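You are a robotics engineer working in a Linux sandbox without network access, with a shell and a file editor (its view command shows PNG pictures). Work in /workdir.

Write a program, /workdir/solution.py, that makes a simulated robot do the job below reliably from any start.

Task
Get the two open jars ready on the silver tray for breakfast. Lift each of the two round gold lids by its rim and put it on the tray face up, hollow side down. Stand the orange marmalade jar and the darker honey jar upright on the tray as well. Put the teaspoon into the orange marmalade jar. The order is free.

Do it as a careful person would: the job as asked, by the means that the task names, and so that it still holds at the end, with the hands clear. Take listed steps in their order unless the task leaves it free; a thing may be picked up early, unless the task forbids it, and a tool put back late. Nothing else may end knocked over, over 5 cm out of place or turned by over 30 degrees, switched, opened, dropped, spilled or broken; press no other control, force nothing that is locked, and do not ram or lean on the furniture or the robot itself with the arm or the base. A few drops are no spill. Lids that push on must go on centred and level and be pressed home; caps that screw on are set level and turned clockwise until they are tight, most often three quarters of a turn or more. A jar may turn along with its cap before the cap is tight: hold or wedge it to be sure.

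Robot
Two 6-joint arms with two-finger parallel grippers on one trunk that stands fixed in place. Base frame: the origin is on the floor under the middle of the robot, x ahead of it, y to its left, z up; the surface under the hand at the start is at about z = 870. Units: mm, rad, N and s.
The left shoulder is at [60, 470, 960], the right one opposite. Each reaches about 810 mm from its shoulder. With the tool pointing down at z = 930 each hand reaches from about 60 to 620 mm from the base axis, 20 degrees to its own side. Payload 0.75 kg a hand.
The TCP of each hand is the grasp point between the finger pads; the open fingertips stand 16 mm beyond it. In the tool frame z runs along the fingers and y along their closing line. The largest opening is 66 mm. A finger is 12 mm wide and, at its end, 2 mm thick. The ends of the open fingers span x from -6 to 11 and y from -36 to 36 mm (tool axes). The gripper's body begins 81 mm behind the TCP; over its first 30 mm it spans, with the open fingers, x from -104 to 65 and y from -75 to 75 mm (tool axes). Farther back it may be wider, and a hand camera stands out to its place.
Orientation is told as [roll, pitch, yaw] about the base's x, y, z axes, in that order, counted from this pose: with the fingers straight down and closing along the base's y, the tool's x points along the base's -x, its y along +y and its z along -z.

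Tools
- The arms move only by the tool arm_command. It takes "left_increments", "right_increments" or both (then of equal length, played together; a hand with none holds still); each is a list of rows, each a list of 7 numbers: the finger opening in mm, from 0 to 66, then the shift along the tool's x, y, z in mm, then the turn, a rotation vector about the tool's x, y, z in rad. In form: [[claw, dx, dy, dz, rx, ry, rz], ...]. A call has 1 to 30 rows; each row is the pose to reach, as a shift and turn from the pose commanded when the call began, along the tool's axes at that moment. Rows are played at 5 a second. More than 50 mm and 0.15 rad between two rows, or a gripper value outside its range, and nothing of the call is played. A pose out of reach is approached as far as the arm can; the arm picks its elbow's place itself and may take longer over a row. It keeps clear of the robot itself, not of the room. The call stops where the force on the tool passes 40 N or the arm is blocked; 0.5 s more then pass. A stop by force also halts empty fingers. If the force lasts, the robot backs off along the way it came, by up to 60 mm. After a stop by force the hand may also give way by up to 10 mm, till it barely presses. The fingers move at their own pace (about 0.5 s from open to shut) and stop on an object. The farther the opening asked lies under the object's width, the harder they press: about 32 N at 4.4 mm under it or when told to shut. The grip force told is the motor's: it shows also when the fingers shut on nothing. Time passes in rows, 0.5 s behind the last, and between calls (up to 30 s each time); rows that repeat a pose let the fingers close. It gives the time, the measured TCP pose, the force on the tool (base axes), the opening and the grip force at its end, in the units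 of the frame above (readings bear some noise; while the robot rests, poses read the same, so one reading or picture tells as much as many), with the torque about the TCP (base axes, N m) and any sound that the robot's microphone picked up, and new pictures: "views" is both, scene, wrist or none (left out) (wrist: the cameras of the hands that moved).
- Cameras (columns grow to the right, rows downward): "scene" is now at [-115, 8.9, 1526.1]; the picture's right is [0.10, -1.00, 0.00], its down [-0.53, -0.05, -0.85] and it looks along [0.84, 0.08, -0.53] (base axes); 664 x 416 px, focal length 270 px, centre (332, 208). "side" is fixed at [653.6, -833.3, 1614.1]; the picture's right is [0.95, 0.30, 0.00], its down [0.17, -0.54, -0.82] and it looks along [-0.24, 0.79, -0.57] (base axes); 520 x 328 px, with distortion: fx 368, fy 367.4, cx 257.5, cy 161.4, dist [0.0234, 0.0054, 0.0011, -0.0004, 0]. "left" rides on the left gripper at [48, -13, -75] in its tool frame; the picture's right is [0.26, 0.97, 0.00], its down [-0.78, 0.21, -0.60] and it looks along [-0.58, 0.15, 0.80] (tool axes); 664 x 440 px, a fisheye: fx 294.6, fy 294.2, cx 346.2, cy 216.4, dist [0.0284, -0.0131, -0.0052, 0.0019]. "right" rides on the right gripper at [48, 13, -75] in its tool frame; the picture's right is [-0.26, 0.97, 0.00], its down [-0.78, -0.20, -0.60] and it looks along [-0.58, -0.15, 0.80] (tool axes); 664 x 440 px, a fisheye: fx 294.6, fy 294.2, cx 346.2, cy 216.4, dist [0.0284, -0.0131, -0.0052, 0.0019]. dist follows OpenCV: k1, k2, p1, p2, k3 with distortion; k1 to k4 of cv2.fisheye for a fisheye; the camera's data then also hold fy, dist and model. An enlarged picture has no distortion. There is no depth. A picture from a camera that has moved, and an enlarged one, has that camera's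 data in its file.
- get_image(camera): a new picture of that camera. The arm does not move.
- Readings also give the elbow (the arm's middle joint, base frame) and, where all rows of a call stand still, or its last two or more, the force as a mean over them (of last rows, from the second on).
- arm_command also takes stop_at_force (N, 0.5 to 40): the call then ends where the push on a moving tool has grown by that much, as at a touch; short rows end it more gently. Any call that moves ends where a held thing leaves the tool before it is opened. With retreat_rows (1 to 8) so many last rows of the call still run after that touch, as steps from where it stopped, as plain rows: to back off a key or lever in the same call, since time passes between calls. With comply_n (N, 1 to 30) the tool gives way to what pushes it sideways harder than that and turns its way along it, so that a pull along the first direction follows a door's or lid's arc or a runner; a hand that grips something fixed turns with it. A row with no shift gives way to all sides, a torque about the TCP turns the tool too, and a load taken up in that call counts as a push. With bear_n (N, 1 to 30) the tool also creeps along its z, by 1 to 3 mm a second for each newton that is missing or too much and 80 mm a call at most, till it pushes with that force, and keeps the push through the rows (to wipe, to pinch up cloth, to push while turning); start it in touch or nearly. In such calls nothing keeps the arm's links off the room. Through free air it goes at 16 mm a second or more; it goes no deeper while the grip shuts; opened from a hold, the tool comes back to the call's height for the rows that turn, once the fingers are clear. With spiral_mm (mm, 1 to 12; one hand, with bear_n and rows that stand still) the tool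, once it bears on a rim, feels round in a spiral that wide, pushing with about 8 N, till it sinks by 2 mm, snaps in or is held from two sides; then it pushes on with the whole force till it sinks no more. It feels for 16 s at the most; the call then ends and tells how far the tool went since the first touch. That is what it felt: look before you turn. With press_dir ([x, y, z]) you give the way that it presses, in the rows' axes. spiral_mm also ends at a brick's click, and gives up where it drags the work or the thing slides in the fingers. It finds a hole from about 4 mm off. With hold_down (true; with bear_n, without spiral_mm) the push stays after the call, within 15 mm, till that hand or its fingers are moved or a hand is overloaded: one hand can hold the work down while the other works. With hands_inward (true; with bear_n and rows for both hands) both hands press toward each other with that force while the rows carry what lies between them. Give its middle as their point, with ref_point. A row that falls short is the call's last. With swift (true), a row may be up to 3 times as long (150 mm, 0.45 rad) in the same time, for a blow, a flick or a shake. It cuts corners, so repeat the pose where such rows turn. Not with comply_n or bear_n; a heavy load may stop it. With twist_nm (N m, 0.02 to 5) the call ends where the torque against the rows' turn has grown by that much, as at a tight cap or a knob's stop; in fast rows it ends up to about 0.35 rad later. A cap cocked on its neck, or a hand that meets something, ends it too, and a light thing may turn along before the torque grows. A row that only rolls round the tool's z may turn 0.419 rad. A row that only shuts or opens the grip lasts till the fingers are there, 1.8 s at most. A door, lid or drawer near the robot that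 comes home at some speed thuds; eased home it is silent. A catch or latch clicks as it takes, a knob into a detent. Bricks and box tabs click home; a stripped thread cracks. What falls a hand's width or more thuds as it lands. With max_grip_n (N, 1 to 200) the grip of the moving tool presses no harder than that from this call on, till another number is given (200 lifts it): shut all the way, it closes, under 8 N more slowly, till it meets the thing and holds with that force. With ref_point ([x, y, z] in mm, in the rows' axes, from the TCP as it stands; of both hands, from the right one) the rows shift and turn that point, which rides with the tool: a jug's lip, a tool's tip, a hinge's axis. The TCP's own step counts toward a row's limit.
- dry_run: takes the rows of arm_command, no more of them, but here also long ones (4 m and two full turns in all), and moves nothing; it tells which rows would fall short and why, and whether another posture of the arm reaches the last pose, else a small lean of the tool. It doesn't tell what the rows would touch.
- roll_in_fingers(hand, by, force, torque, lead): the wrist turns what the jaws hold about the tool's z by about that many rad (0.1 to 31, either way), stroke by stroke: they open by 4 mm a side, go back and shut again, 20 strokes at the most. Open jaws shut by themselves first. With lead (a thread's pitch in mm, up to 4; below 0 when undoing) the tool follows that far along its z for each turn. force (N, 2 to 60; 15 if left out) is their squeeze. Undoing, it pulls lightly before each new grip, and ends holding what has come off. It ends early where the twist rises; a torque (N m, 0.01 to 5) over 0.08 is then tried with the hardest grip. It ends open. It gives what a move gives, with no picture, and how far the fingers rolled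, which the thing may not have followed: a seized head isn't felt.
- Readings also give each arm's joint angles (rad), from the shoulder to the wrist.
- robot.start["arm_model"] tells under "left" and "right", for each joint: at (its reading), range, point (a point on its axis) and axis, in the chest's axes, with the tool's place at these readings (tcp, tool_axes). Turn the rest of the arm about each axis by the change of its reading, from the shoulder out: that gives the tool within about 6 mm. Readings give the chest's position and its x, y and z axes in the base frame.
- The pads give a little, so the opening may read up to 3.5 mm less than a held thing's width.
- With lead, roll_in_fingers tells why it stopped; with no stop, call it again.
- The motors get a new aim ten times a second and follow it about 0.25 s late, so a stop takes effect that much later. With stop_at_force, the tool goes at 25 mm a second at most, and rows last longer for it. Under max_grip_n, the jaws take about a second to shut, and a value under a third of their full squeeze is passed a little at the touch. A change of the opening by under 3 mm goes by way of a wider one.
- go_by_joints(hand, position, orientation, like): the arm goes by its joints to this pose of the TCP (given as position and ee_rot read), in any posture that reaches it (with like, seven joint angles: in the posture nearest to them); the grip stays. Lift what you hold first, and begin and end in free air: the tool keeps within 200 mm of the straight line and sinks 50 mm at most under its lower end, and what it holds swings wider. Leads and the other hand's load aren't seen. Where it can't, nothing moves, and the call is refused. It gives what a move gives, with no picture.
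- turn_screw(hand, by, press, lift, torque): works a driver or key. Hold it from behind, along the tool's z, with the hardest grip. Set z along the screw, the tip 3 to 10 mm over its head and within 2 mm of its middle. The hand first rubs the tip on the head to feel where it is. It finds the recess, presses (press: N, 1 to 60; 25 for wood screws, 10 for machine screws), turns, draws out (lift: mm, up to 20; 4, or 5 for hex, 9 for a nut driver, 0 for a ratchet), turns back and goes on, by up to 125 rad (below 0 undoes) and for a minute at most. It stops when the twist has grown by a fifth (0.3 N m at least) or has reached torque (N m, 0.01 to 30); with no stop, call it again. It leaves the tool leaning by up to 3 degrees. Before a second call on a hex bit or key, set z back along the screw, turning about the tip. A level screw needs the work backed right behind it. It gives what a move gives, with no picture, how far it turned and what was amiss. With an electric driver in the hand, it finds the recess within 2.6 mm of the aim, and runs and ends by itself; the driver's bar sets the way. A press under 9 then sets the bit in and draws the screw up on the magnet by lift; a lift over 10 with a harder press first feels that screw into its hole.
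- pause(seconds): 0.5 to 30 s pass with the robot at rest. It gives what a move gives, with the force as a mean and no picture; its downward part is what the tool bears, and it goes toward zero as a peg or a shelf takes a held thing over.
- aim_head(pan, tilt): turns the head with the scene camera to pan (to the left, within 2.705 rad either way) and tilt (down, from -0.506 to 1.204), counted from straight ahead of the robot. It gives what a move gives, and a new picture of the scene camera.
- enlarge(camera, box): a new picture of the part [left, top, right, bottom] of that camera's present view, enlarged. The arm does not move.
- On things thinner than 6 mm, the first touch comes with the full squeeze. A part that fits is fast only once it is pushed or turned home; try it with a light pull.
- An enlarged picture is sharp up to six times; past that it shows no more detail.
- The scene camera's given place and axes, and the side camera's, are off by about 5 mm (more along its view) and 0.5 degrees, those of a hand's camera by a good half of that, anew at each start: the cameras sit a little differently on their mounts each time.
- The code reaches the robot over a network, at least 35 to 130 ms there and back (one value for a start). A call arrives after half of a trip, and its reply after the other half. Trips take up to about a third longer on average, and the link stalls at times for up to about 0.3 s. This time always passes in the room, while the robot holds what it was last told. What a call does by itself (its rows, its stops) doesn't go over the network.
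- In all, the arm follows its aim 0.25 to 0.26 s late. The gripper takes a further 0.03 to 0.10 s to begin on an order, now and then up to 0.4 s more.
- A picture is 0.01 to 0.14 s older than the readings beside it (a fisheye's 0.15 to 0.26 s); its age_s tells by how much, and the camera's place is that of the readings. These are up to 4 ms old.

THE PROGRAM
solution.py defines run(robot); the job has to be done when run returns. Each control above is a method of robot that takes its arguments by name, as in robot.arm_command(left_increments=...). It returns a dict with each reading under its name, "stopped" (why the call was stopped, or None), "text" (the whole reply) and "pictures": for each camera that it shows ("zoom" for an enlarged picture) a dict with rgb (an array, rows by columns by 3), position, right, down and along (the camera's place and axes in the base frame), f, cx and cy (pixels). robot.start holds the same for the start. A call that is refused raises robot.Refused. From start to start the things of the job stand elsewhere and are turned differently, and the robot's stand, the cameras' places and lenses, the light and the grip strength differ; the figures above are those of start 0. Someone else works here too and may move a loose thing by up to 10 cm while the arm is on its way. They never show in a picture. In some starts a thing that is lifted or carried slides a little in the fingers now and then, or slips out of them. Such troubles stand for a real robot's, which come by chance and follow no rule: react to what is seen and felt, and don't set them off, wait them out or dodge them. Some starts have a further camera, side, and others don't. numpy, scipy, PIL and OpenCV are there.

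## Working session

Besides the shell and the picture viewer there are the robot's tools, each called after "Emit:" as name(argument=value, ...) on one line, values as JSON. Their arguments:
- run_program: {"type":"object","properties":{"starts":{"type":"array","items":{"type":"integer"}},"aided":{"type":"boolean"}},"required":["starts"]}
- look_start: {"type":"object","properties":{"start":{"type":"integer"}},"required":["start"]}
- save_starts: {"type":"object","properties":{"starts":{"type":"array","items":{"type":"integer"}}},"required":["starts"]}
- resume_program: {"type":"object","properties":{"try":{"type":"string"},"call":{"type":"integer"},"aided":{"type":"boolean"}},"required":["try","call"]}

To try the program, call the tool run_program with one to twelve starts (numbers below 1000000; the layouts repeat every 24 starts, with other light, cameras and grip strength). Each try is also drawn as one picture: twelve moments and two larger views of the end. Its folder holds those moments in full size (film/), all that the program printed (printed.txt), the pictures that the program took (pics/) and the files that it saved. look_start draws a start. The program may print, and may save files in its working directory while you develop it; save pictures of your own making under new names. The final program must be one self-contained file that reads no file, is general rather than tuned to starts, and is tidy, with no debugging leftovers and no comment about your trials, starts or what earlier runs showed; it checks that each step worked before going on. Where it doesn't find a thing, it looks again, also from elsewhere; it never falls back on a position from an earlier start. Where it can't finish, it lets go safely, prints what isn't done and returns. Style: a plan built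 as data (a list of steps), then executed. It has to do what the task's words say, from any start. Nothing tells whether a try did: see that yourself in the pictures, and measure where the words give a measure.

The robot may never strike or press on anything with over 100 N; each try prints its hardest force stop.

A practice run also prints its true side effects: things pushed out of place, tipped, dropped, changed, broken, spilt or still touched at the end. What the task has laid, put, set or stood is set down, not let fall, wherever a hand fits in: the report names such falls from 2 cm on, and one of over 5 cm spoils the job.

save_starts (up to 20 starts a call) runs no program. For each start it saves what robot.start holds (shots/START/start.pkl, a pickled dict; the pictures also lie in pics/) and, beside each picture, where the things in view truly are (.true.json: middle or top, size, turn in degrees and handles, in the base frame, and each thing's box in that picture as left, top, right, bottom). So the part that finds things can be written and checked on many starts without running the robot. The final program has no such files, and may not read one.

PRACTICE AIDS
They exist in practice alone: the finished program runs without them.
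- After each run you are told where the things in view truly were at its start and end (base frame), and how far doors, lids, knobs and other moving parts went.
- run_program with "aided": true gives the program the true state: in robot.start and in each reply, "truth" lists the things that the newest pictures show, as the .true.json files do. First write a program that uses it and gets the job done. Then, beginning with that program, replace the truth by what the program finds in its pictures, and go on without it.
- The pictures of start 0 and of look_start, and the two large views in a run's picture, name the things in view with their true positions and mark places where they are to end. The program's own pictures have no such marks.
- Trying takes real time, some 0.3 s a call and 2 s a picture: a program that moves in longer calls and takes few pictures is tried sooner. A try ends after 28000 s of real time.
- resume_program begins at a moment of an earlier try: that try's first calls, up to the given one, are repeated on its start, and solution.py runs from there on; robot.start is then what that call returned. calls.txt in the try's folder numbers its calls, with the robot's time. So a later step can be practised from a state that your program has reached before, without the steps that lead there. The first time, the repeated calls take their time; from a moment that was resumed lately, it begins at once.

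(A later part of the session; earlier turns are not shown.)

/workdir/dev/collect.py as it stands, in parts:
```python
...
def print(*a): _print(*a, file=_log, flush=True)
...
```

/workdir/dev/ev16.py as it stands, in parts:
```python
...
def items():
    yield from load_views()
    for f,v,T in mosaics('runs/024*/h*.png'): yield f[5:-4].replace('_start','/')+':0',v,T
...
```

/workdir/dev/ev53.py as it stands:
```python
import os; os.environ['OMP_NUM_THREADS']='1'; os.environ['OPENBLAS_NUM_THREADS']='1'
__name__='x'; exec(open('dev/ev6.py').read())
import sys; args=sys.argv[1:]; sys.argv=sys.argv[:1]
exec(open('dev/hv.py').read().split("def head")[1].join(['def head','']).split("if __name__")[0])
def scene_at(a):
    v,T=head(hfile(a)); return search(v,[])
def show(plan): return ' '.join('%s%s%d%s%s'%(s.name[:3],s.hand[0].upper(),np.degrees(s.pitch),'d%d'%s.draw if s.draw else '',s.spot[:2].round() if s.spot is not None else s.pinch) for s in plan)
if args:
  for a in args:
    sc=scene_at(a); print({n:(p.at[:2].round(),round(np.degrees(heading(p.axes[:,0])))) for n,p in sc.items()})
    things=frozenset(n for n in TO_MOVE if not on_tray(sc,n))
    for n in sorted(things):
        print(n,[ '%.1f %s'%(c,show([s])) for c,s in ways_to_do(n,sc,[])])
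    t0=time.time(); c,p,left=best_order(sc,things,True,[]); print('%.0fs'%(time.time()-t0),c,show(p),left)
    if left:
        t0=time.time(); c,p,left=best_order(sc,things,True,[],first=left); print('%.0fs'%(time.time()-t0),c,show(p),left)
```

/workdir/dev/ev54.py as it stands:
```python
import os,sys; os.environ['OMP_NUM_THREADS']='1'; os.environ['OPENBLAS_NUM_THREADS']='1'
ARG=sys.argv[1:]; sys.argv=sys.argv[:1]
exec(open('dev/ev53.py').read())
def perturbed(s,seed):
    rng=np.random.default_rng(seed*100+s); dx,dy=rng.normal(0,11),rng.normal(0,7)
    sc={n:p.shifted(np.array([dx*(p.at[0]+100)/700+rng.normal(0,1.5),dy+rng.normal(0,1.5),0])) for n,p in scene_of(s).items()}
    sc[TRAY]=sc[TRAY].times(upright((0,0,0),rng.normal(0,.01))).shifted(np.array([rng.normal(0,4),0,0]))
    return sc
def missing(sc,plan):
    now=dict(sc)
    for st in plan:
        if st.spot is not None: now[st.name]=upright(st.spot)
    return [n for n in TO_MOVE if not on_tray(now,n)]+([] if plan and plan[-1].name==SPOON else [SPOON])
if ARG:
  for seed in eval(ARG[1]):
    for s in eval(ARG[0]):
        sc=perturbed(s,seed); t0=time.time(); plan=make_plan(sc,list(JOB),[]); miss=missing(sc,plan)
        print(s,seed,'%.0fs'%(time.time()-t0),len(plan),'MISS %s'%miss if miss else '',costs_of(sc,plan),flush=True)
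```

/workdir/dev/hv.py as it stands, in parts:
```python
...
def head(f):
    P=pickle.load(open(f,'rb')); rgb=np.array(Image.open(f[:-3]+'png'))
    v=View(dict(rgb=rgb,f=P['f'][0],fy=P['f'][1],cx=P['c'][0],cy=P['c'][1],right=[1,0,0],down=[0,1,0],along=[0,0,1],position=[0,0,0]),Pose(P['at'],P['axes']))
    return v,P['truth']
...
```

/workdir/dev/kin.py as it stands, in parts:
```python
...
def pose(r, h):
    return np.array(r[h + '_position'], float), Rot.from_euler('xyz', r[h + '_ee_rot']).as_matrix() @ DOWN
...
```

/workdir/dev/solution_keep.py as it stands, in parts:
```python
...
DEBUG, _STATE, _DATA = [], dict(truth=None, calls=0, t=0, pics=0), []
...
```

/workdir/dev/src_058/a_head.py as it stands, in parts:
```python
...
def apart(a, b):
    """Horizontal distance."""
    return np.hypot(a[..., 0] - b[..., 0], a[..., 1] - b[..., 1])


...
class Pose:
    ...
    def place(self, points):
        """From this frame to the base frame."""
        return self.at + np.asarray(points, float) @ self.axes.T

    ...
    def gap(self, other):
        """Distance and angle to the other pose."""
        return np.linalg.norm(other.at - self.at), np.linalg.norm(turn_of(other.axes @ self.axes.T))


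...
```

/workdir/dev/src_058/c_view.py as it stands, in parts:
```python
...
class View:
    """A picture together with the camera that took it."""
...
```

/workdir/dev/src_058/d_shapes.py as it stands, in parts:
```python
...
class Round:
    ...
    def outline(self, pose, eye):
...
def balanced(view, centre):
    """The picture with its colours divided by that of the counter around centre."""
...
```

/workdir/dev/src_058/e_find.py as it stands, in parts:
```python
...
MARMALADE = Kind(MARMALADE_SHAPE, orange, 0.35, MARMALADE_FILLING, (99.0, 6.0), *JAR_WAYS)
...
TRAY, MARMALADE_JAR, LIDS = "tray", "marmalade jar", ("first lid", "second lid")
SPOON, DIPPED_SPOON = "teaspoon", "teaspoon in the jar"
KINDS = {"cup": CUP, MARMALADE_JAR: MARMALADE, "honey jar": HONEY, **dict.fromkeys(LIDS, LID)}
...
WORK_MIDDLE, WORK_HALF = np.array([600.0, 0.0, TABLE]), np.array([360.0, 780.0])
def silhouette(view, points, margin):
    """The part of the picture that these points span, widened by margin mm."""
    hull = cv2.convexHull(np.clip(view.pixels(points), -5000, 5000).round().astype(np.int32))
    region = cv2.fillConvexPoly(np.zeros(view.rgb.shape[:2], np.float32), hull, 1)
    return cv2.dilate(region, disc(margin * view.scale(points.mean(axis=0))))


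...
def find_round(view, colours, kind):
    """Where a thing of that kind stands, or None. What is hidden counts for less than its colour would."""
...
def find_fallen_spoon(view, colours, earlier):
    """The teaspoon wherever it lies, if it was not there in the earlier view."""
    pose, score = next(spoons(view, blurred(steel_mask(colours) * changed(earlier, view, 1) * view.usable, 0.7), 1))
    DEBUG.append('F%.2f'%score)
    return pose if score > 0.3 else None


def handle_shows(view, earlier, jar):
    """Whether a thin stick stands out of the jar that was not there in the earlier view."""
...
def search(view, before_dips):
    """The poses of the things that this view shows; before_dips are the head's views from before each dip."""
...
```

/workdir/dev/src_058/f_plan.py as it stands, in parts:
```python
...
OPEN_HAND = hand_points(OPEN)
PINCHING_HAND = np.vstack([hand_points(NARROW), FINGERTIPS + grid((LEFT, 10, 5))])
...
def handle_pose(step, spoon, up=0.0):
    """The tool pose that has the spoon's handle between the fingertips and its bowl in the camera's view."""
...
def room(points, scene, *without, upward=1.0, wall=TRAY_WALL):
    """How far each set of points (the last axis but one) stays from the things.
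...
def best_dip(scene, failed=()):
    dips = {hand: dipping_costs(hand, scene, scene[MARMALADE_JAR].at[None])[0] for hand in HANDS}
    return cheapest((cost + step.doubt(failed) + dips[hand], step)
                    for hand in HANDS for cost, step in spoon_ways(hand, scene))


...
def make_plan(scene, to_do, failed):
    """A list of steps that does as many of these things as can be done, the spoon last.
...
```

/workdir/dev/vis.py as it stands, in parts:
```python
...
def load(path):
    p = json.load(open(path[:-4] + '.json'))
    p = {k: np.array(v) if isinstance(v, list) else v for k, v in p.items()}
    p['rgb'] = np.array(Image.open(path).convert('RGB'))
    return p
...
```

View /workdir/dev/m.png

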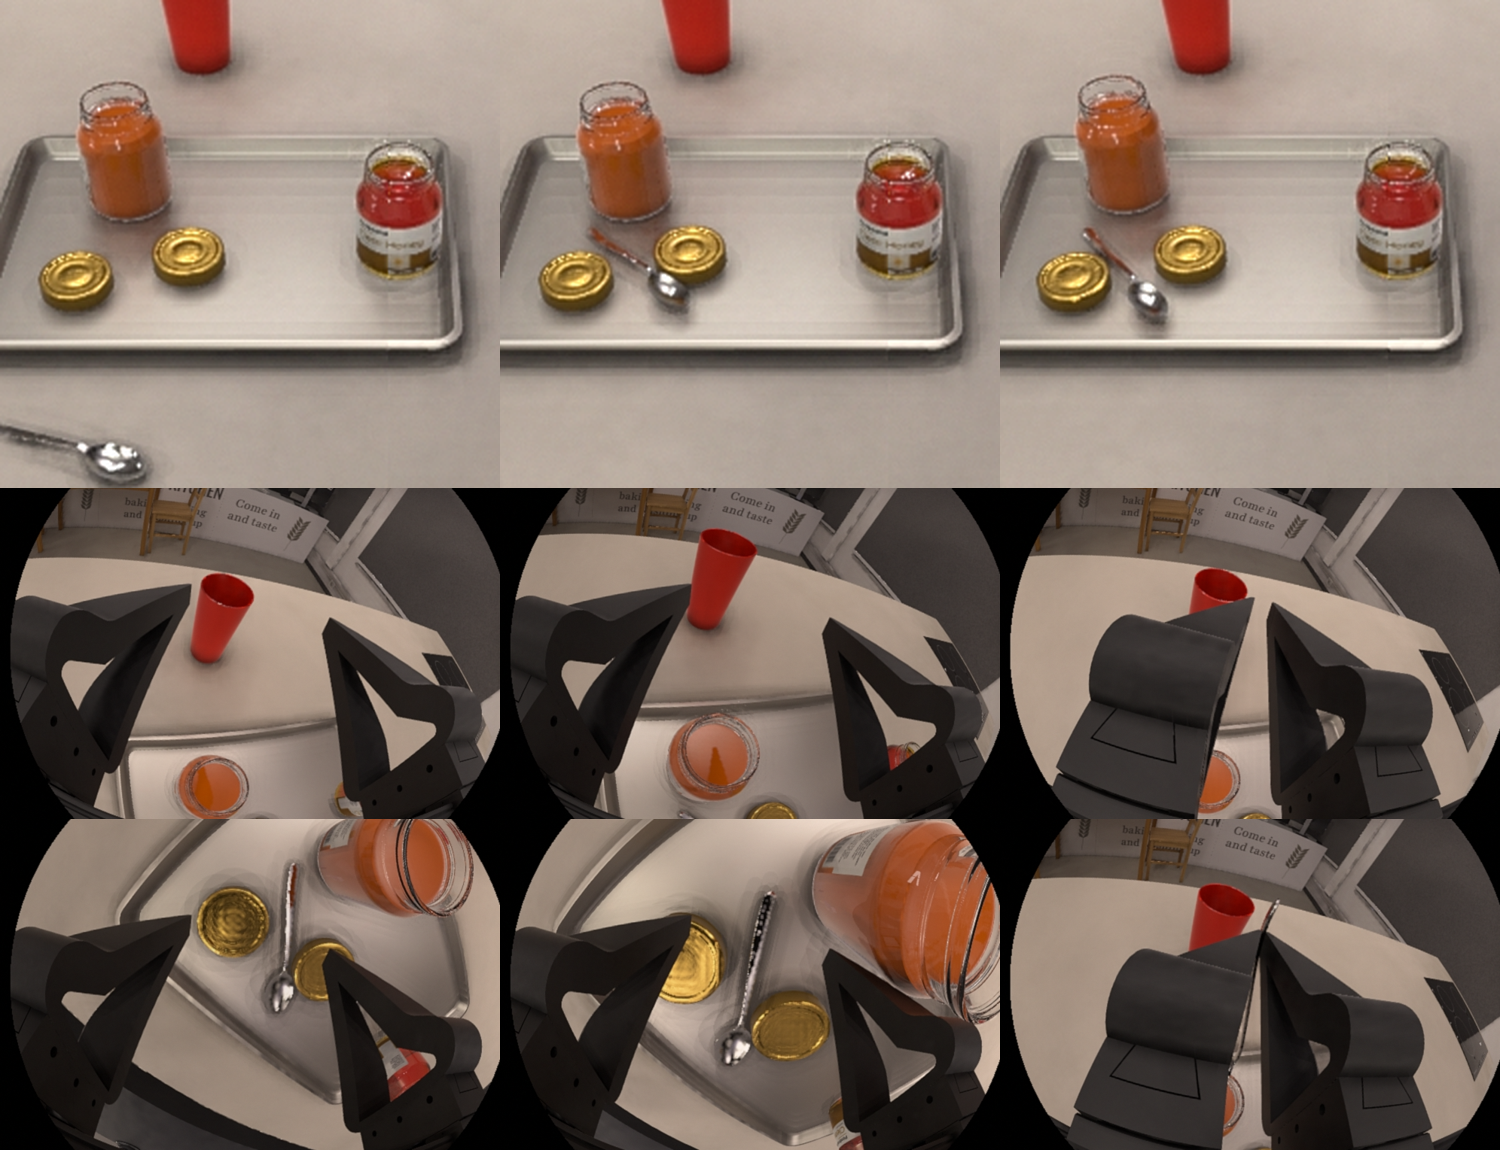

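```bash
cd /workdir && cat > dev/ev57.py <<'E'
import sys,json; A=sys.argv[1:]; sys.argv=sys.argv[:1]
exec(open('dev/ev54.py').read())
def heads(run):
    z=sorted(glob.glob(f'/workdir/runs/{run}/pics/*_zoom.png')); out=[]
    for a,b in zip(z[::2],z[1::2]):
        J=json.load(open(a[:-3]+'json')); l,r=(np.array(Image.open(f).convert('RGB'))+1.0 for f in (a,b))
        out.append(View({**J,'rgb':np.hstack([l,r*np.median(l[:,-2:]/r[:,:2],axis=(0,1))])}))
    return out
if A:
    V=heads('059_start181')
    for k in (-2,-1):
        DEBUG.clear(); sc=search(V[k],V[-3:k]); print({n:p.at[:2].round() for n,p in sc.items()},DEBUG[10:])
    sc=search(V[-2],V[-3:-2]); plan=make_plan(sc,[SPOON],[]); print(show(plan),best_dip(sc)[0])
    def gaps(sc,st):
        return [(n,round(float(room(handle_pose(st,sc[SPOON]).place(PINCHING_HAND),{n:sc[n]})),1),round(float(room(handle_pose(st,sc[SPOON],30).place(OPEN_HAND),{n:sc[n]})),1)) for n in sc if n!=SPOON]
    print(gaps(sc,plan[-1]))
    for a in ('057:143:172','056:143:108'):
        f=sorted(glob.glob('/workdir/runs/%s_start%s/h*.pkl'%tuple(a.split(':')[:2])))[-2]; sc=search(head(f)[0],[]); c,st=best_dip(sc); print(a,c,show([st]),gaps(sc,st))
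    col=balanced(V[-1],WORK_MIDDLE); DEBUG.clear(); print(find_fallen_spoon(V[-1],col,V[-3]).at,DEBUG)
E
python dev/ev57.py x
```

```text
{'cup': array([912., 192.]), 'marmalade jar': array([680., 229.]), 'honey jar': array([603.,  -8.]), 'first lid': array([599., 166.]), 'second lid': array([566., 254.]), 'tray': array([616., 138.]), 'teaspoon': array([566., 196.])} [0.4, '0.46/0.95/0.00', '0.47/0.00/0.54', '0.26/0.00/0.68', '0.37/0.96/0.76', 'H0.00', 'F0.47']
{'cup': array([912., 192.]), 'marmalade jar': array([690., 232.]), 'honey jar': array([603.,  -8.]), 'first lid': array([565., 256.]), 'second lid': array([598., 166.]), 'tray': array([616., 138.]), 'teaspoon in the jar': array([690., 232.])} [0.39, '0.45/0.95/0.00', '0.47/0.00/0.54', '0.26/0.00/0.68', '0.37/0.95/0.76', 'H0.38']
teaL-8-51 18.464750839012492
[('cup', 100.0, 100.0), ('marmalade jar', 1.7, 14.3), ('honey jar', 100.0, 100.0), ('first lid', 4.3, 15.2), ('second lid', 4.1, 15.2), ('tray', 55.1, 50.5)]
057:143:172 3.531173105245693 teaL0-51 [('cup', 100.0, 100.0), ('marmalade jar', 100.0, 100.0), ('honey jar', 100.0, 100.0), ('first lid', 100.0, 100.0), ('second lid', 100.0, 100.0), ('tray', 79.0, 82.0)]
056:143:108 2.6738866042364346 teaL0-51 [('cup', 100.0, 100.0), ('marmalade jar', 100.0, 100.0), ('honey jar', 100.0, 100.0), ('first lid', 100.0, 100.0), ('second lid', 31.5, 39.5), ('tray', 79.0, 82.0)]
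[573.  215.5 870. ] ['F0.53']
```

```bash
cd /workdir && cat > dev/ev58.py <<'E'
import sys; B=sys.argv[1:]; sys.argv=sys.argv[:1]
exec(open('dev/ev57.py').read())
for r in sorted(sum((glob.glob('/workdir/runs/%s_start*'%b) for b in B),[])):
    r=r.split('/')[-1]; V=heads(r)
    if len(V)<3: continue
    last=V[-1]; earlier=[v for v in V[:-1] if v.pose.gap(last.pose)[1]<0.005]
    if not earlier: continue
    col=balanced(last,WORK_MIDDLE); view=copy.copy(last); sc={}
    for name,kind in KINDS.items():
        sc[name]=find_round(view,col,kind)
        if sc[name]: view.usable=view.usable*(1-silhouette(view,kind.shape.outline(sc[name],view.pose.at)[0],8))
    if not sc[MARMALADE_JAR]: continue
    DEBUG.clear(); handle_shows(view,earlier[-1],sc[MARMALADE_JAR]); find_fallen_spoon(view,col,earlier[-1]); d=list(DEBUG)
    j0=find_round(earlier[-1],balanced(earlier[-1],WORK_MIDDLE),MARMALADE)
    print(r,*d,'jar moved %.0f'%apart(j0.at,sc[MARMALADE_JAR].at) if j0 else '',flush=True)
E
(python dev/ev58.py 058 057 053 > dev/o1.txt &); python dev/ev58.py 059 055 054 052 > dev/o2.txt; sleep 5; cat dev/o1.txt dev/o2.txt | sort -k2 | awk '{printf "%s %s %s m%s | ", substr($1,1,3) ":" substr($1,10), $2,$3,$6}'
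```

```text
055:146 H0.00 F0.00 m0 | 055:149 H0.00 F0.54 m0 | 059:181 H0.38 F0.45 m11 | 052:119 H0.54 F0.80 m11 | 058:174 H0.74 F0.10 m1 | 059:187 H0.88 F0.14 m1 | 055:145 H0.88 F0.21 m0 | 058:170 H0.89 F0.13 m2 | 058:167 H0.90 F0.12 m3 | 057:163 H0.94 F0.59 m4 | 057:161 H0.95 F0.05 m0 | 053:119 H0.95 F0.05 m4 | 055:148 H0.96 F0.18 m1 | 052:95 H0.97 F0.19 m3 | 057:143 H0.98 F0.17 m4 | 052:121 H0.99 F0.13 m1 | 058:173 H0.99 F0.22 m1 | 053:132 H0.99 F0.30 m1 | 052:115 H1.00 F0.00 m0 | 054:139 H1.00 F0.00 m0 | 059:184 H1.00 F0.00 m0 | 055:144 H1.00 F0.02 m0 | 054:136 H1.00 F0.08 m0 | 054:137 H1.00 F0.09 m0 | 059:185 H1.00 F0.12 m0 | 058:168 H1.00 F0.12 m2 | 058:166 H1.00 F0.13 m1 | 052:117 H1.00 F0.15 m1 | 057:164 H1.00 F0.16 m1 | 059:178 H1.00 F0.17 m0 | 052:118 H1.00 F0.18 m0 | 059:179 H1.00 F0.18 m1 | 058:175 H1.00 F0.19 m1 | 059:188 H1.00 F0.19 m1 | 057:155 H1.00 F0.20 m1 | 057:160 H1.00 F0.20 m1 | 058:169 H1.00 F0.22 m0 | 053:125 H1.00 F0.22 m1 | 055:136 H1.00 F0.22 m1 | 053:131 H1.00 F0.23 m0 | 057:154 H1.00 F0.23 m0 | 053:127 H1.00 F0.23 m1 | 053:130 H1.00 F0.24 m1 | 055:143 H1.00 F0.24 m3 | 054:141 H1.00 F0.25 m1 | 054:143 H1.00 F0.25 m2 | 052:101 H1.00 F0.26 m0 | 058:165 H1.00 F0.27 m0 | 053:128 H1.00 F0.27 m1 | 055:147 H1.00 F0.27 m1 | 052:116 H1.00 F0.28 m1 | 053:126 H1.00 F0.29 m1 | 053:124 H1.00 F0.30 m0 | 055:152 H1.00 F0.30 m0 | 059:183 H1.00 F0.30 m0 | 052:114 H1.00 F0.30 m1 | 055:153 H1.00 F0.31 m1 | 059:186 H1.00 F0.32 m1 | 055:151 H1.00 F0.33 m | 057:158 H1.00 F0.33 m0 | 059:182 H1.00 F0.33 m0 | 053:123 H1.00 F0.33 m1 | 054:123 H1.00 F0.33 m1 | 058:171 H1.00 F0.33 m1 | 058:172 H1.00 F0.34 m0 | 055:150 H1.00 F0.34 m1 | 053:129 H1.00 F0.35 m0 | 054:133 H1.00 F0.35 m0 | 054:142 H1.00 F0.35 m0 | 052:111 H1.00 F0.35 m1 | 054:140 H1.00 F0.35 m1 | 059:177 H1.00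 F0.36 m0 | 054:134 H1.00 F0.36 m1 | 054:135 H1.00 F0.36 m1 | 052:99 H1.00 F0.37 m0 | 057:162 H1.00 F0.37 m0 | 054:138 H1.00 F0.37 m1 | 058:176 H1.00 F0.37 m1 | 057:156 H1.00 F0.38 m1 | 057:159 H1.00 F0.39 m1 | 052:120 H1.00 F0.41 m1 | 053:122 H1.00 F0.42 m1 | 059:180 H1.00 F0.43 m1 | 057:157 H1.00 F0.45 m0 | 
```

```bash
cd /workdir && grep -o -H -E " H[0-9.]+( F[0-9.]+)?$" runs/0[45]*/log.txt | awk '{print $2,$3,$1}' | sort | awk '$1>"H0.10" && $1<"H0.86"' | sed 's#runs/##; s#/log.txt:##' | tr '\n' '|'; echo; grep -E "TROUBLE|H0|spoon left" runs/052_start119/log.txt | cut -c1-250
```

```text
H0.13  046_start76|H0.14  045_start73|H0.14 F0.78 057_start162|H0.22  045_start72|H0.23  045_start82|H0.25 F0.39 051_start111|H0.28 F0.74 057_start162|H0.33  045_start83|H0.34  044_start66|H0.35  045_start78|H0.37  041_start69|H0.37  045_start79|H0.37  051_start100|H0.40  040_start69|H0.40  045_start81|H0.47  045_start80|H0.51  045_start74|H0.53  045_start75|
132   248 STEP teaspoon left 0 0.0 0.0 -51
171   325   look spoon left true [340.0, 110.0] foot [870.0, 884.0] tilt 0 yaw -151.0
171   325 TROUBLE the marmalade jar is not under the teaspoon
177   336 STEP teaspoon left 0 0.0 0.0 -51
210   401   look spoon left true [574.0, -20.0] foot [870.0, 893.0] tilt 18 yaw 179.0
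```

```bash
cd /workdir && ls && ls dev src && cmp solution.py dev/final_058.py && echo same && wc -l solution.py src/*.py
```

```text
dev
pics
runs
shots
solution.py
src
start0
dev:
__pycache__
build.sh
col.py
collect.py
common.py
dipcrops.pkl
dips.py
dips2.py
dips3.py
dips4.py
dips5.py
dips6.py
ev1.py
ev10.py
ev11.py
ev12.py
ev13.py
ev14.py
ev15.py
ev16.py
ev17.py
ev18.py
ev19.py
ev2.py
ev20.py
ev21.py
ev22.py
ev23.py
ev24.py
ev25.py
ev26.py
ev27.py
ev28.py
ev29.py
ev3.py
ev30.py
ev31.py
ev32.py
ev33.py
ev34.py
ev35.py
ev36.py
ev37.py
ev38.py
ev39.py
ev4.py
ev40.py
ev41.py
ev42.py
ev43.py
ev44.py
ev45.py
ev46.py
ev47.py
ev48.py
ev48.txt
ev49.py
ev5.py
ev50.py
ev51.py
ev52.py
ev53.py
ev54.py
ev55.py
ev56.py
ev57.py
ev58.py
ev6.out
ev6.py
ev6.time
ev7.py
ev8.py
ev9.py
exp_held.py
exp_slip.py
exp_slip2.py
exp_slip3.py
exp_views.py
fake.py
final.py
final.sh
final_058.py
fing.py
fingfit.py
grips.py
head0.py
heads.pkl
held.pkl
hh.py
hv.py
id1.py
id2.py
id3.py
id4.py
jarcases.pkl
jarcrops.pkl
jumps.py
kin.py
lay.py
list.py
log.py
m.png
m2.png
mkscenes.py
montage.py
narrow.py
o.txt
o0.txt
o1.txt
o2.txt
pairsV.pkl
pairv.py
pitch2.py
pitchstat.py
pl143.py
pl143b.py
prof.py
round0.pkl
round1.pkl
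scenes.pkl
scenes0.png
scenes1.png
sh.py
sh2.py
slides.py
slips.py
solution_021.py
solution_024.py
solution_048.py
solution_keep.py
sp.py
spoonfeat.pkl
spoonstat.py
spoontest.py
src_039
src_046
src_048
src_051
src_053
src_055
src_057
src_058
stall.py
sub.py
sum.py
sup.py
sysid.py
t1.py
t2.py
t3.py
t4.py
t5.py
t6.py
t8.py
tray0.pkl
tray1.pkl
tray2.pkl
tray3.pkl
vis.py

src:
a_head.py
b_arm.py
c_view.py
d_shapes.py
e_find.py
f_plan.py
g_hand.py
h_do.py
same
  1522 solution.py
   113 src/a_head.py
   235 src/b_arm.py
   139 src/c_view.py
   159 src/d_shapes.py
   195 src/e_find.py
   355 src/f_plan.py
   107 src/g_hand.py
   248 src/h_do.py
  3073 total
```

```bash
cd /workdir && cat dev/ev58.py && cat dev/build.sh dev/final.sh dev/sub.py
```

```text
import sys; B=sys.argv[1:]; sys.argv=sys.argv[:1]
exec(open('dev/ev57.py').read())
for r in sorted(sum((glob.glob('/workdir/runs/%s_start*'%b) for b in B),[])):
    r=r.split('/')[-1]; V=heads(r)
    if len(V)<3: continue
    last=V[-1]; earlier=[v for v in V[:-1] if v.pose.gap(last.pose)[1]<0.005]
    if not earlier: continue
    col=balanced(last,WORK_MIDDLE); view=copy.copy(last); sc={}
    for name,kind in KINDS.items():
        sc[name]=find_round(view,col,kind)
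        if sc[name]: view.usable=view.usable*(1-silhouette(view,kind.shape.outline(sc[name],view.pose.at)[0],8))
    if not sc[MARMALADE_JAR]: continue
    DEBUG.clear(); handle_shows(view,earlier[-1],sc[MARMALADE_JAR]); find_fallen_spoon(view,col,earlier[-1]); d=list(DEBUG)
    j0=find_round(earlier[-1],balanced(earlier[-1],WORK_MIDDLE),MARMALADE)
    print(r,*d,'jar moved %.0f'%apart(j0.at,sc[MARMALADE_JAR].at) if j0 else '',flush=True)
cd /workdir && cat src/[a-z]_*.py dev/log.py > solution.py && python -c "import ast;ast.parse(open('solution.py').read())"
cd /workdir; cat src/[a-z]_*.py | grep -v -E '^\s*(LOG\(|DEBUG\.)' > dev/final.py; python -c "import ast;ast.parse(open('/workdir/dev/final.py').read())"; grep -n -E 'LOG|DEBUG' dev/final.py; wc dev/final.py
def sub(p,*pairs):
    p='/workdir/'+p; s=open(p).read()
    for a,b in zip(pairs[::2],pairs[1::2]):
        assert s.count(a)==1,(p,a,s.count(a))
        s=s.replace(a,b)
    open(p,'w').write(s)
```

```bash
cd /workdir && cat src/a_head.py src/e_find.py
```

```text
"""Breakfast tray: two lids and two open jars go onto the tray, the teaspoon into the marmalade.

The head camera surveys the counter, a plan (a list of steps) is made from what it shows, and
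the steps are carried out one by one. Each grasp is steered by the hand's own camera. After
each step the counter is surveyed again, and the plan is made anew if anything is amiss.
Units are mm and rad, in the base frame unless the tool frame is named.
"""
import contextlib
import copy
import itertools
import re
from dataclasses import dataclass, replace

import cv2
import numpy as np
from scipy.spatial.transform import Rotation

TABLE = 870.0
AHEAD, LEFT, UP = np.eye(3)
HANDS = ("left", "right")
OPEN, NARROW = 66.0, 24.0


class Trouble(Exception):
    """A step did not work out; the counter has to be looked at again."""


class Stopped(Trouble):
    """The robot broke off a move."""


# ---------------------------------------------------------------- geometry

def unit(v):
    return v / np.maximum(np.linalg.norm(v, axis=-1, keepdims=True), 1e-9)


def wrap(angle):
    return (angle + np.pi) % (2 * np.pi) - np.pi


def turn(vector):
    return Rotation.from_rotvec(vector).as_matrix()


def turn_of(matrix):
    return Rotation.from_matrix(matrix).as_rotvec()


def about_y(angle):
    c, s = np.cos(angle), np.sin(angle)
    return np.array([[c, 0, s], [0, 1, 0], [-s, 0, c]])


def about_z(angle):
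    c, s = np.cos(angle), np.sin(angle)
    return np.array([[c, -s, 0], [s, c, 0], [0, 0, 1]])


def heading(vector):
    return np.arctan2(vector[..., 1], vector[..., 0])


def level(angle):
    """The horizontal unit vector with that heading."""
    return np.stack([np.cos(angle), np.sin(angle), np.zeros_like(angle, float)], axis=-1)


def apart(a, b):
    """Horizontal distance."""
    return np.hypot(a[..., 0] - b[..., 0], a[..., 1] - b[..., 1])


@dataclass(frozen=True, eq=False)
class Pose:
    at: np.ndarray
    axes: np.ndarray

    def place(self, points):
        """From this frame to the base frame."""
        return self.at + np.asarray(points, float) @ self.axes.T

    def local(self, points):
        """From the base frame to this frame."""
        return (np.asarray(points, float) - self.at) @ self.axes

    def times(self, inner):
        return Pose(self.place(inner.at), self.axes @ inner.axes)

    def holding(self, outer):
        """The other pose as seen from this frame."""
        return Pose(self.local(outer.at), self.axes.T @ outer.axes)

    def shifted(self, by):
        return Pose(self.at + by, self.axes)

    def turned(self, vector, pivot):
        matrix = turn(vector)
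        return Pose(pivot + matrix @ (self.at - pivot), matrix @ self.axes)

    def toward(self, other, part):
        rotation = turn(part * turn_of(other.axes @ self.axes.T))
        return Pose(self.at + part * (other.at - self.at), rotation @ self.axes)

    def gap(self, other):
        """Distance and angle to the other pose."""
        return np.linalg.norm(other.at - self.at), np.linalg.norm(turn_of(other.axes @ self.axes.T))


def upright(at, yaw=0.0):
    return Pose(np.array(at, float), about_z(yaw))


# ---------------------------------------------------------------- finding things

@dataclass(frozen=True, eq=False)
class Kind:
    """A kind of round thing: how it looks and how it is taken."""
    shape: Round
    colour: callable
    cover: float                # the least part of it that shows this colour
    filling: Round = None       # what a glass jar holds
    hold: tuple = (0.0, 0.0)    # the height at which it is gripped, and how far that lies beyond the TCP
    pitches: tuple = ()         # leans of the tool, in degrees, the best first
    approach: tuple = ()        # stations on the way in, as (back, up) from the grasp
    lift: float = 0.0           # how high it is carried

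    @property
    def glass(self):
        return self.filling is not None


LID_WAYS = (9.5, 11.0), (25, 35, 12, 45), ((120, 180), (34, 72), (14, 32), (7, 17)), 36.0
JAR_WAYS = (45, 55, 65, 35, 75), ((150, 120), (100, 60), (55, 30), (33, 18)), 40.0
LID = Kind(LID_SHAPE, gold, 0.65, None, *LID_WAYS)
MARMALADE = Kind(MARMALADE_SHAPE, orange, 0.35, MARMALADE_FILLING, (99.0, 6.0), *JAR_WAYS)
HONEY = Kind(HONEY_SHAPE, amber, 0.26, HONEY_FILLING, (92.0, 6.0), *JAR_WAYS)
CUP = Kind(CUP_SHAPE, scarlet, 0.7)

TRAY, MARMALADE_JAR, LIDS = "tray", "marmalade jar", ("first lid", "second lid")
SPOON, DIPPED_SPOON = "teaspoon", "teaspoon in the jar"
KINDS = {"cup": CUP, MARMALADE_JAR: MARMALADE, "honey jar": HONEY, **dict.fromkeys(LIDS, LID)}
TO_MOVE = tuple(name for name, kind in KINDS.items() if kind.pitches)
WORK_MIDDLE, WORK_HALF = np.array([600.0, 0.0, TABLE]), np.array([360.0, 780.0])


def silhouette(view, points, margin):
    """The part of the picture that these points span, widened by margin mm."""
    hull = cv2.convexHull(np.clip(view.pixels(points), -5000, 5000).round().astype(np.int32))
    region = cv2.fillConvexPoly(np.zeros(view.rgb.shape[:2], np.float32), hull, 1)
    return cv2.dilate(region, disc(margin * view.scale(points.mean(axis=0))))


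def outline_mask(view, colours, kind, at):
    """What has the colour of that kind; glass shows by its sharp edges."""
    if kind.glass:
        glass = ramp(edginess(colours), 0.02, 0.07)
        return closed(np.maximum(kind.colour(colours), glass), np.clip(4 * view.scale(at), 2, 4))
    return closed(kind.colour(colours), np.clip(2 * view.scale(at), 1, 3))


def find_round(view, colours, kind):
    """Where a thing of that kind stands, or None. What is hidden counts for less than its colour would."""
    core = kind.shape.core
    tint = blurred(kind.colour(colours) * view.usable + 0.7 * kind.cover * (1 - view.usable), 0.8)
    places = grid((AHEAD, WORK_HALF[0], 8), (LEFT, WORK_HALF[1], 8))
    rough, cover = match(view, tint, (core, np.full(len(core), 1 / len(core))), [upright(WORK_MIDDLE)], places)
    DEBUG.append(round(float(cover),2))
    if cover < kind.cover:
        return None
    mask = closed(ramp(warmth(colours), 0.1, 0.25), 2) if kind.glass else outline_mask(view, colours, kind, rough.at)
    outline, toward = (kind.filling or kind.shape).outline, level(heading(rough.at - view.pose.at))
    shifts = grid((toward, 12 + 0.45 * kind.shape.height, 3), (np.cross(UP, toward), 24, 3))
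    pose = seek(view, mask, outline, rough, shifts, 1.5)[0]
    found = fit(view, mask, outline, pose, pose, pose.at, [8, 8, 0, 0, 0, 0], 4)
    DEBUG.append('/%.2f/%.1f'%(found.support,found.visible))
    convincing = found.visible > 0.5 and found.support > (0.35 if kind.glass else 0.5)
    return found.pose if convincing or kind is CUP else None


def sweep(view, mask, pattern, cell, yaws):
    """Poses on the counter at which a flat pattern agrees with the mask, to within a cell, the best first."""
    points, weights = pattern
    x, y = (np.arange(-half, half + 1, cell) for half in WORK_HALF + 100)
    places = WORK_MIDDLE + np.stack([*np.meshgrid(x, y, indexing="ij"), np.zeros((len(x), len(y)))], axis=2)
    layout = sample(mask, view.pixels(places + points[:, 2].mean() * UP))
    half = int(np.linalg.norm(points, axis=1).max() / cell) + 2
    best, best_yaw = np.full(layout.shape, -1.0), np.zeros(layout.shape)
    for yaw in yaws:
        kernel = np.zeros((2 * half + 1,) * 2, np.float32)
        np.add.at(kernel, tuple((half + (points @ about_z(yaw).T)[:, :2] / cell).round().astype(int).T), weights)
        scores = cv2.filter2D(layout, -1, kernel, borderType=cv2.BORDER_CONSTANT)
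        best_yaw[scores > best] = yaw
        best = np.maximum(best, scores)
    while True:
        peak = np.unravel_index(best.argmax(), best.shape)
        yield upright(places[peak], best_yaw[peak])
        best[apart(places, places[peak]) < 80] = -1


def spun(pose, half, step):
    """The pose turned about its own upright by all angles on a grid."""
    return [pose.times(upright((0, 0, 0), angle)) for angle in np.arange(-half, half + step / 2, step)]


def find_tray(view, colours):
    edges = blurred(ramp(edginess(colours), 0.02, 0.08) * view.usable, max(3 * view.scale(WORK_MIDDLE), 0.7))
    rough = next(sweep(view, edges, TRAY_PATTERN, 6, np.radians(np.arange(0, 180, 3))))
    pose, score = match(view, edges, TRAY_PATTERN, spun(rough, 0.04, 0.008), grid((AHEAD, 8, 2), (LEFT, 8, 2)))
    DEBUG.append(round(float(score),2))
    return pose if score > (0.38 if view.model == "fisheye" else 0.3) else None


def is_spoon(view, colours, steel, pose):
    """Unlike an edge, the teaspoon has a wide bowl and an end, and the same light surface all round it."""
    def values(image, points):
        return sample(image, view.pixels(pose.place(points))[None])[0]

    bowl = values(steel, BOWL + grid((AHEAD, 10, 5), (LEFT, 10, 5))).mean()
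    goes_on = min(values(steel, (end, 0, 5) + grid((LEFT, 12, 2))).max() for end in (-88, 88))
    around = values(colours, SPOON_PATTERN[0][SPOON_PATTERN[1] < 0] * (1.08, 1.25, 1)).mean(axis=1)
    plain = (np.abs(around / max(np.median(around), 0.6) - 1) < 0.2).mean()
    DEBUG.append('%.2f/%.2f/%.2f'%(bowl,goes_on,plain))
    return bowl > 0.8 and goes_on < 0.72 and plain > 0.68


def spoons(view, mask, count):
    """That many poses, with their scores, at which the teaspoon might lie."""
    for rough in itertools.islice(sweep(view, mask, SPOON_PATTERN, 2.5, np.radians(np.arange(0, 360, 5))), count):
        poses = spun(rough, 0.09, 0.03) + spun(rough.times(upright((0, 0, 0), np.pi)), 0.09, 0.03)
        yield match(view, mask, SPOON_PATTERN, poses, grid((AHEAD, 10, 2), (LEFT, 10, 2)))


def find_free_spoon(view, colours, tray):
    """The teaspoon, if it lies by itself where the counter is seen steeply enough."""
    steel = blurred(steel_mask(colours), 0.7)
    circle = view.pose.at + (view.pose.at[2] - TABLE) * (1.7 * level(np.arange(0, 6.3, 0.1)) - UP)
    steep = silhouette(view, np.clip(circle, WORK_MIDDLE - [*(WORK_HALF + 40), 0], WORK_MIDDLE + [*WORK_HALF, 0]), 0)
    if tray:
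        corners = np.array([(1, 1, 0), (-1, 1, 0), (-1, -1, 0), (1, -1, 0)])
        outer, inner = (tray.place(corners * [*(TRAY_HALF - inset), 0] + 8 * UP) for inset in (-10, 26))
        steep *= 1 - silhouette(view, outer, 0) + silhouette(view, inner, 0)
    return next((pose for pose, score in spoons(view, steel * view.usable * steep, 8)
                 if score > 0.52 and is_spoon(view, colours, steel, pose)), None)


def find_fallen_spoon(view, colours, earlier):
    """The teaspoon wherever it lies, if it was not there in the earlier view."""
    pose, score = next(spoons(view, blurred(steel_mask(colours) * changed(earlier, view, 1) * view.usable, 0.7), 1))
    DEBUG.append('F%.2f'%score)
    return pose if score > 0.3 else None


def handle_shows(view, earlier, jar):
    """Whether a thin stick stands out of the jar that was not there in the earlier view."""
    news, toward = changed(earlier, view, 1), level(heading(jar.at - view.pose.at))
    across, heights = np.cross(UP, toward), np.arange(-8.0, 9.0, 2.0)[:, None]
    middles = jar.at + 132 * UP + grid((across, 36, 1.5), (toward, 30, 5))
    sticks = np.vstack([middles[:, None] + heights * (UP + lean * across) for lean in np.arange(-0.5, 0.6, 0.1)])
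    left, middle, right = (sample(news, view.pixels(sticks + side * across)) for side in (10, 0, -10))
    score = (middle - np.maximum(left, right)).mean(axis=1).max()
    DEBUG.append('H%.2f'%score)
    return score > 0.35


def search(view, before_dips):
    """The poses of the things that this view shows; before_dips are the head's views from before each dip."""
    colours, view, scene = balanced(view, WORK_MIDDLE), copy.copy(view), {}
    for name, kind in KINDS.items():
        scene[name] = find_round(view, colours, kind)
        if scene[name]:
            view.usable = view.usable * (1 - silhouette(view, kind.shape.outline(scene[name], view.pose.at)[0], 8))
    scene[TRAY] = find_tray(view, colours)
    scene[SPOON] = find_free_spoon(view, colours, scene[TRAY])
    earlier = [other for other in before_dips if other.pose.gap(view.pose)[1] < 0.005]
    if earlier and not scene[SPOON]:
        if scene[MARMALADE_JAR] and handle_shows(view, earlier[-1], scene[MARMALADE_JAR]):
            scene[DIPPED_SPOON] = scene[MARMALADE_JAR]
        else:
            scene[SPOON] = find_fallen_spoon(view, colours, earlier[0])
    return {name: pose for name, pose in scene.items() if pose}


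def alike(scene, other):
    """Whether the two scenes have the same things of the job in the same places."""
    names = (set(scene) | set(other)) & {TRAY, SPOON, *TO_MOVE}
    return all(name in scene and name in other and apart(scene[name].at, other[name].at) < 20 for name in names)


def named_like(seen, scene):
    """What was seen, with the two lids named as in the scene."""
    other = dict(zip(LIDS, LIDS[::-1]))
    swapped = {other.get(name, name): pose for name, pose in seen.items()}
    return max((seen, swapped), key=lambda one: sum(max(150 - apart(one[name].at, scene[name].at), 0)
                                                    for name in LIDS if name in one and name in scene))


def completed(scene, seen):
    """The scene plus what only another view has shown, set right by the nearest thing that both have."""
    seen = named_like(seen, scene)
    shared = [name for name in seen if name in scene and apart(seen[name].at, scene[name].at) < 80]
    added = {}
    for name in set(seen) - set(scene):
        mark = min(shared, key=lambda other: apart(seen[other].at, seen[name].at), default=None)
        added[name] = seen[name].shifted(scene[mark].at - seen[mark].at) if mark else seen[name]
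    taken = [pose.at for name, pose in scene.items() if name in KINDS]
    return scene | {name: pose for name, pose in added.items()
                    if name not in KINDS or all(apart(pose.at, at) > 45 for at in taken)}
```

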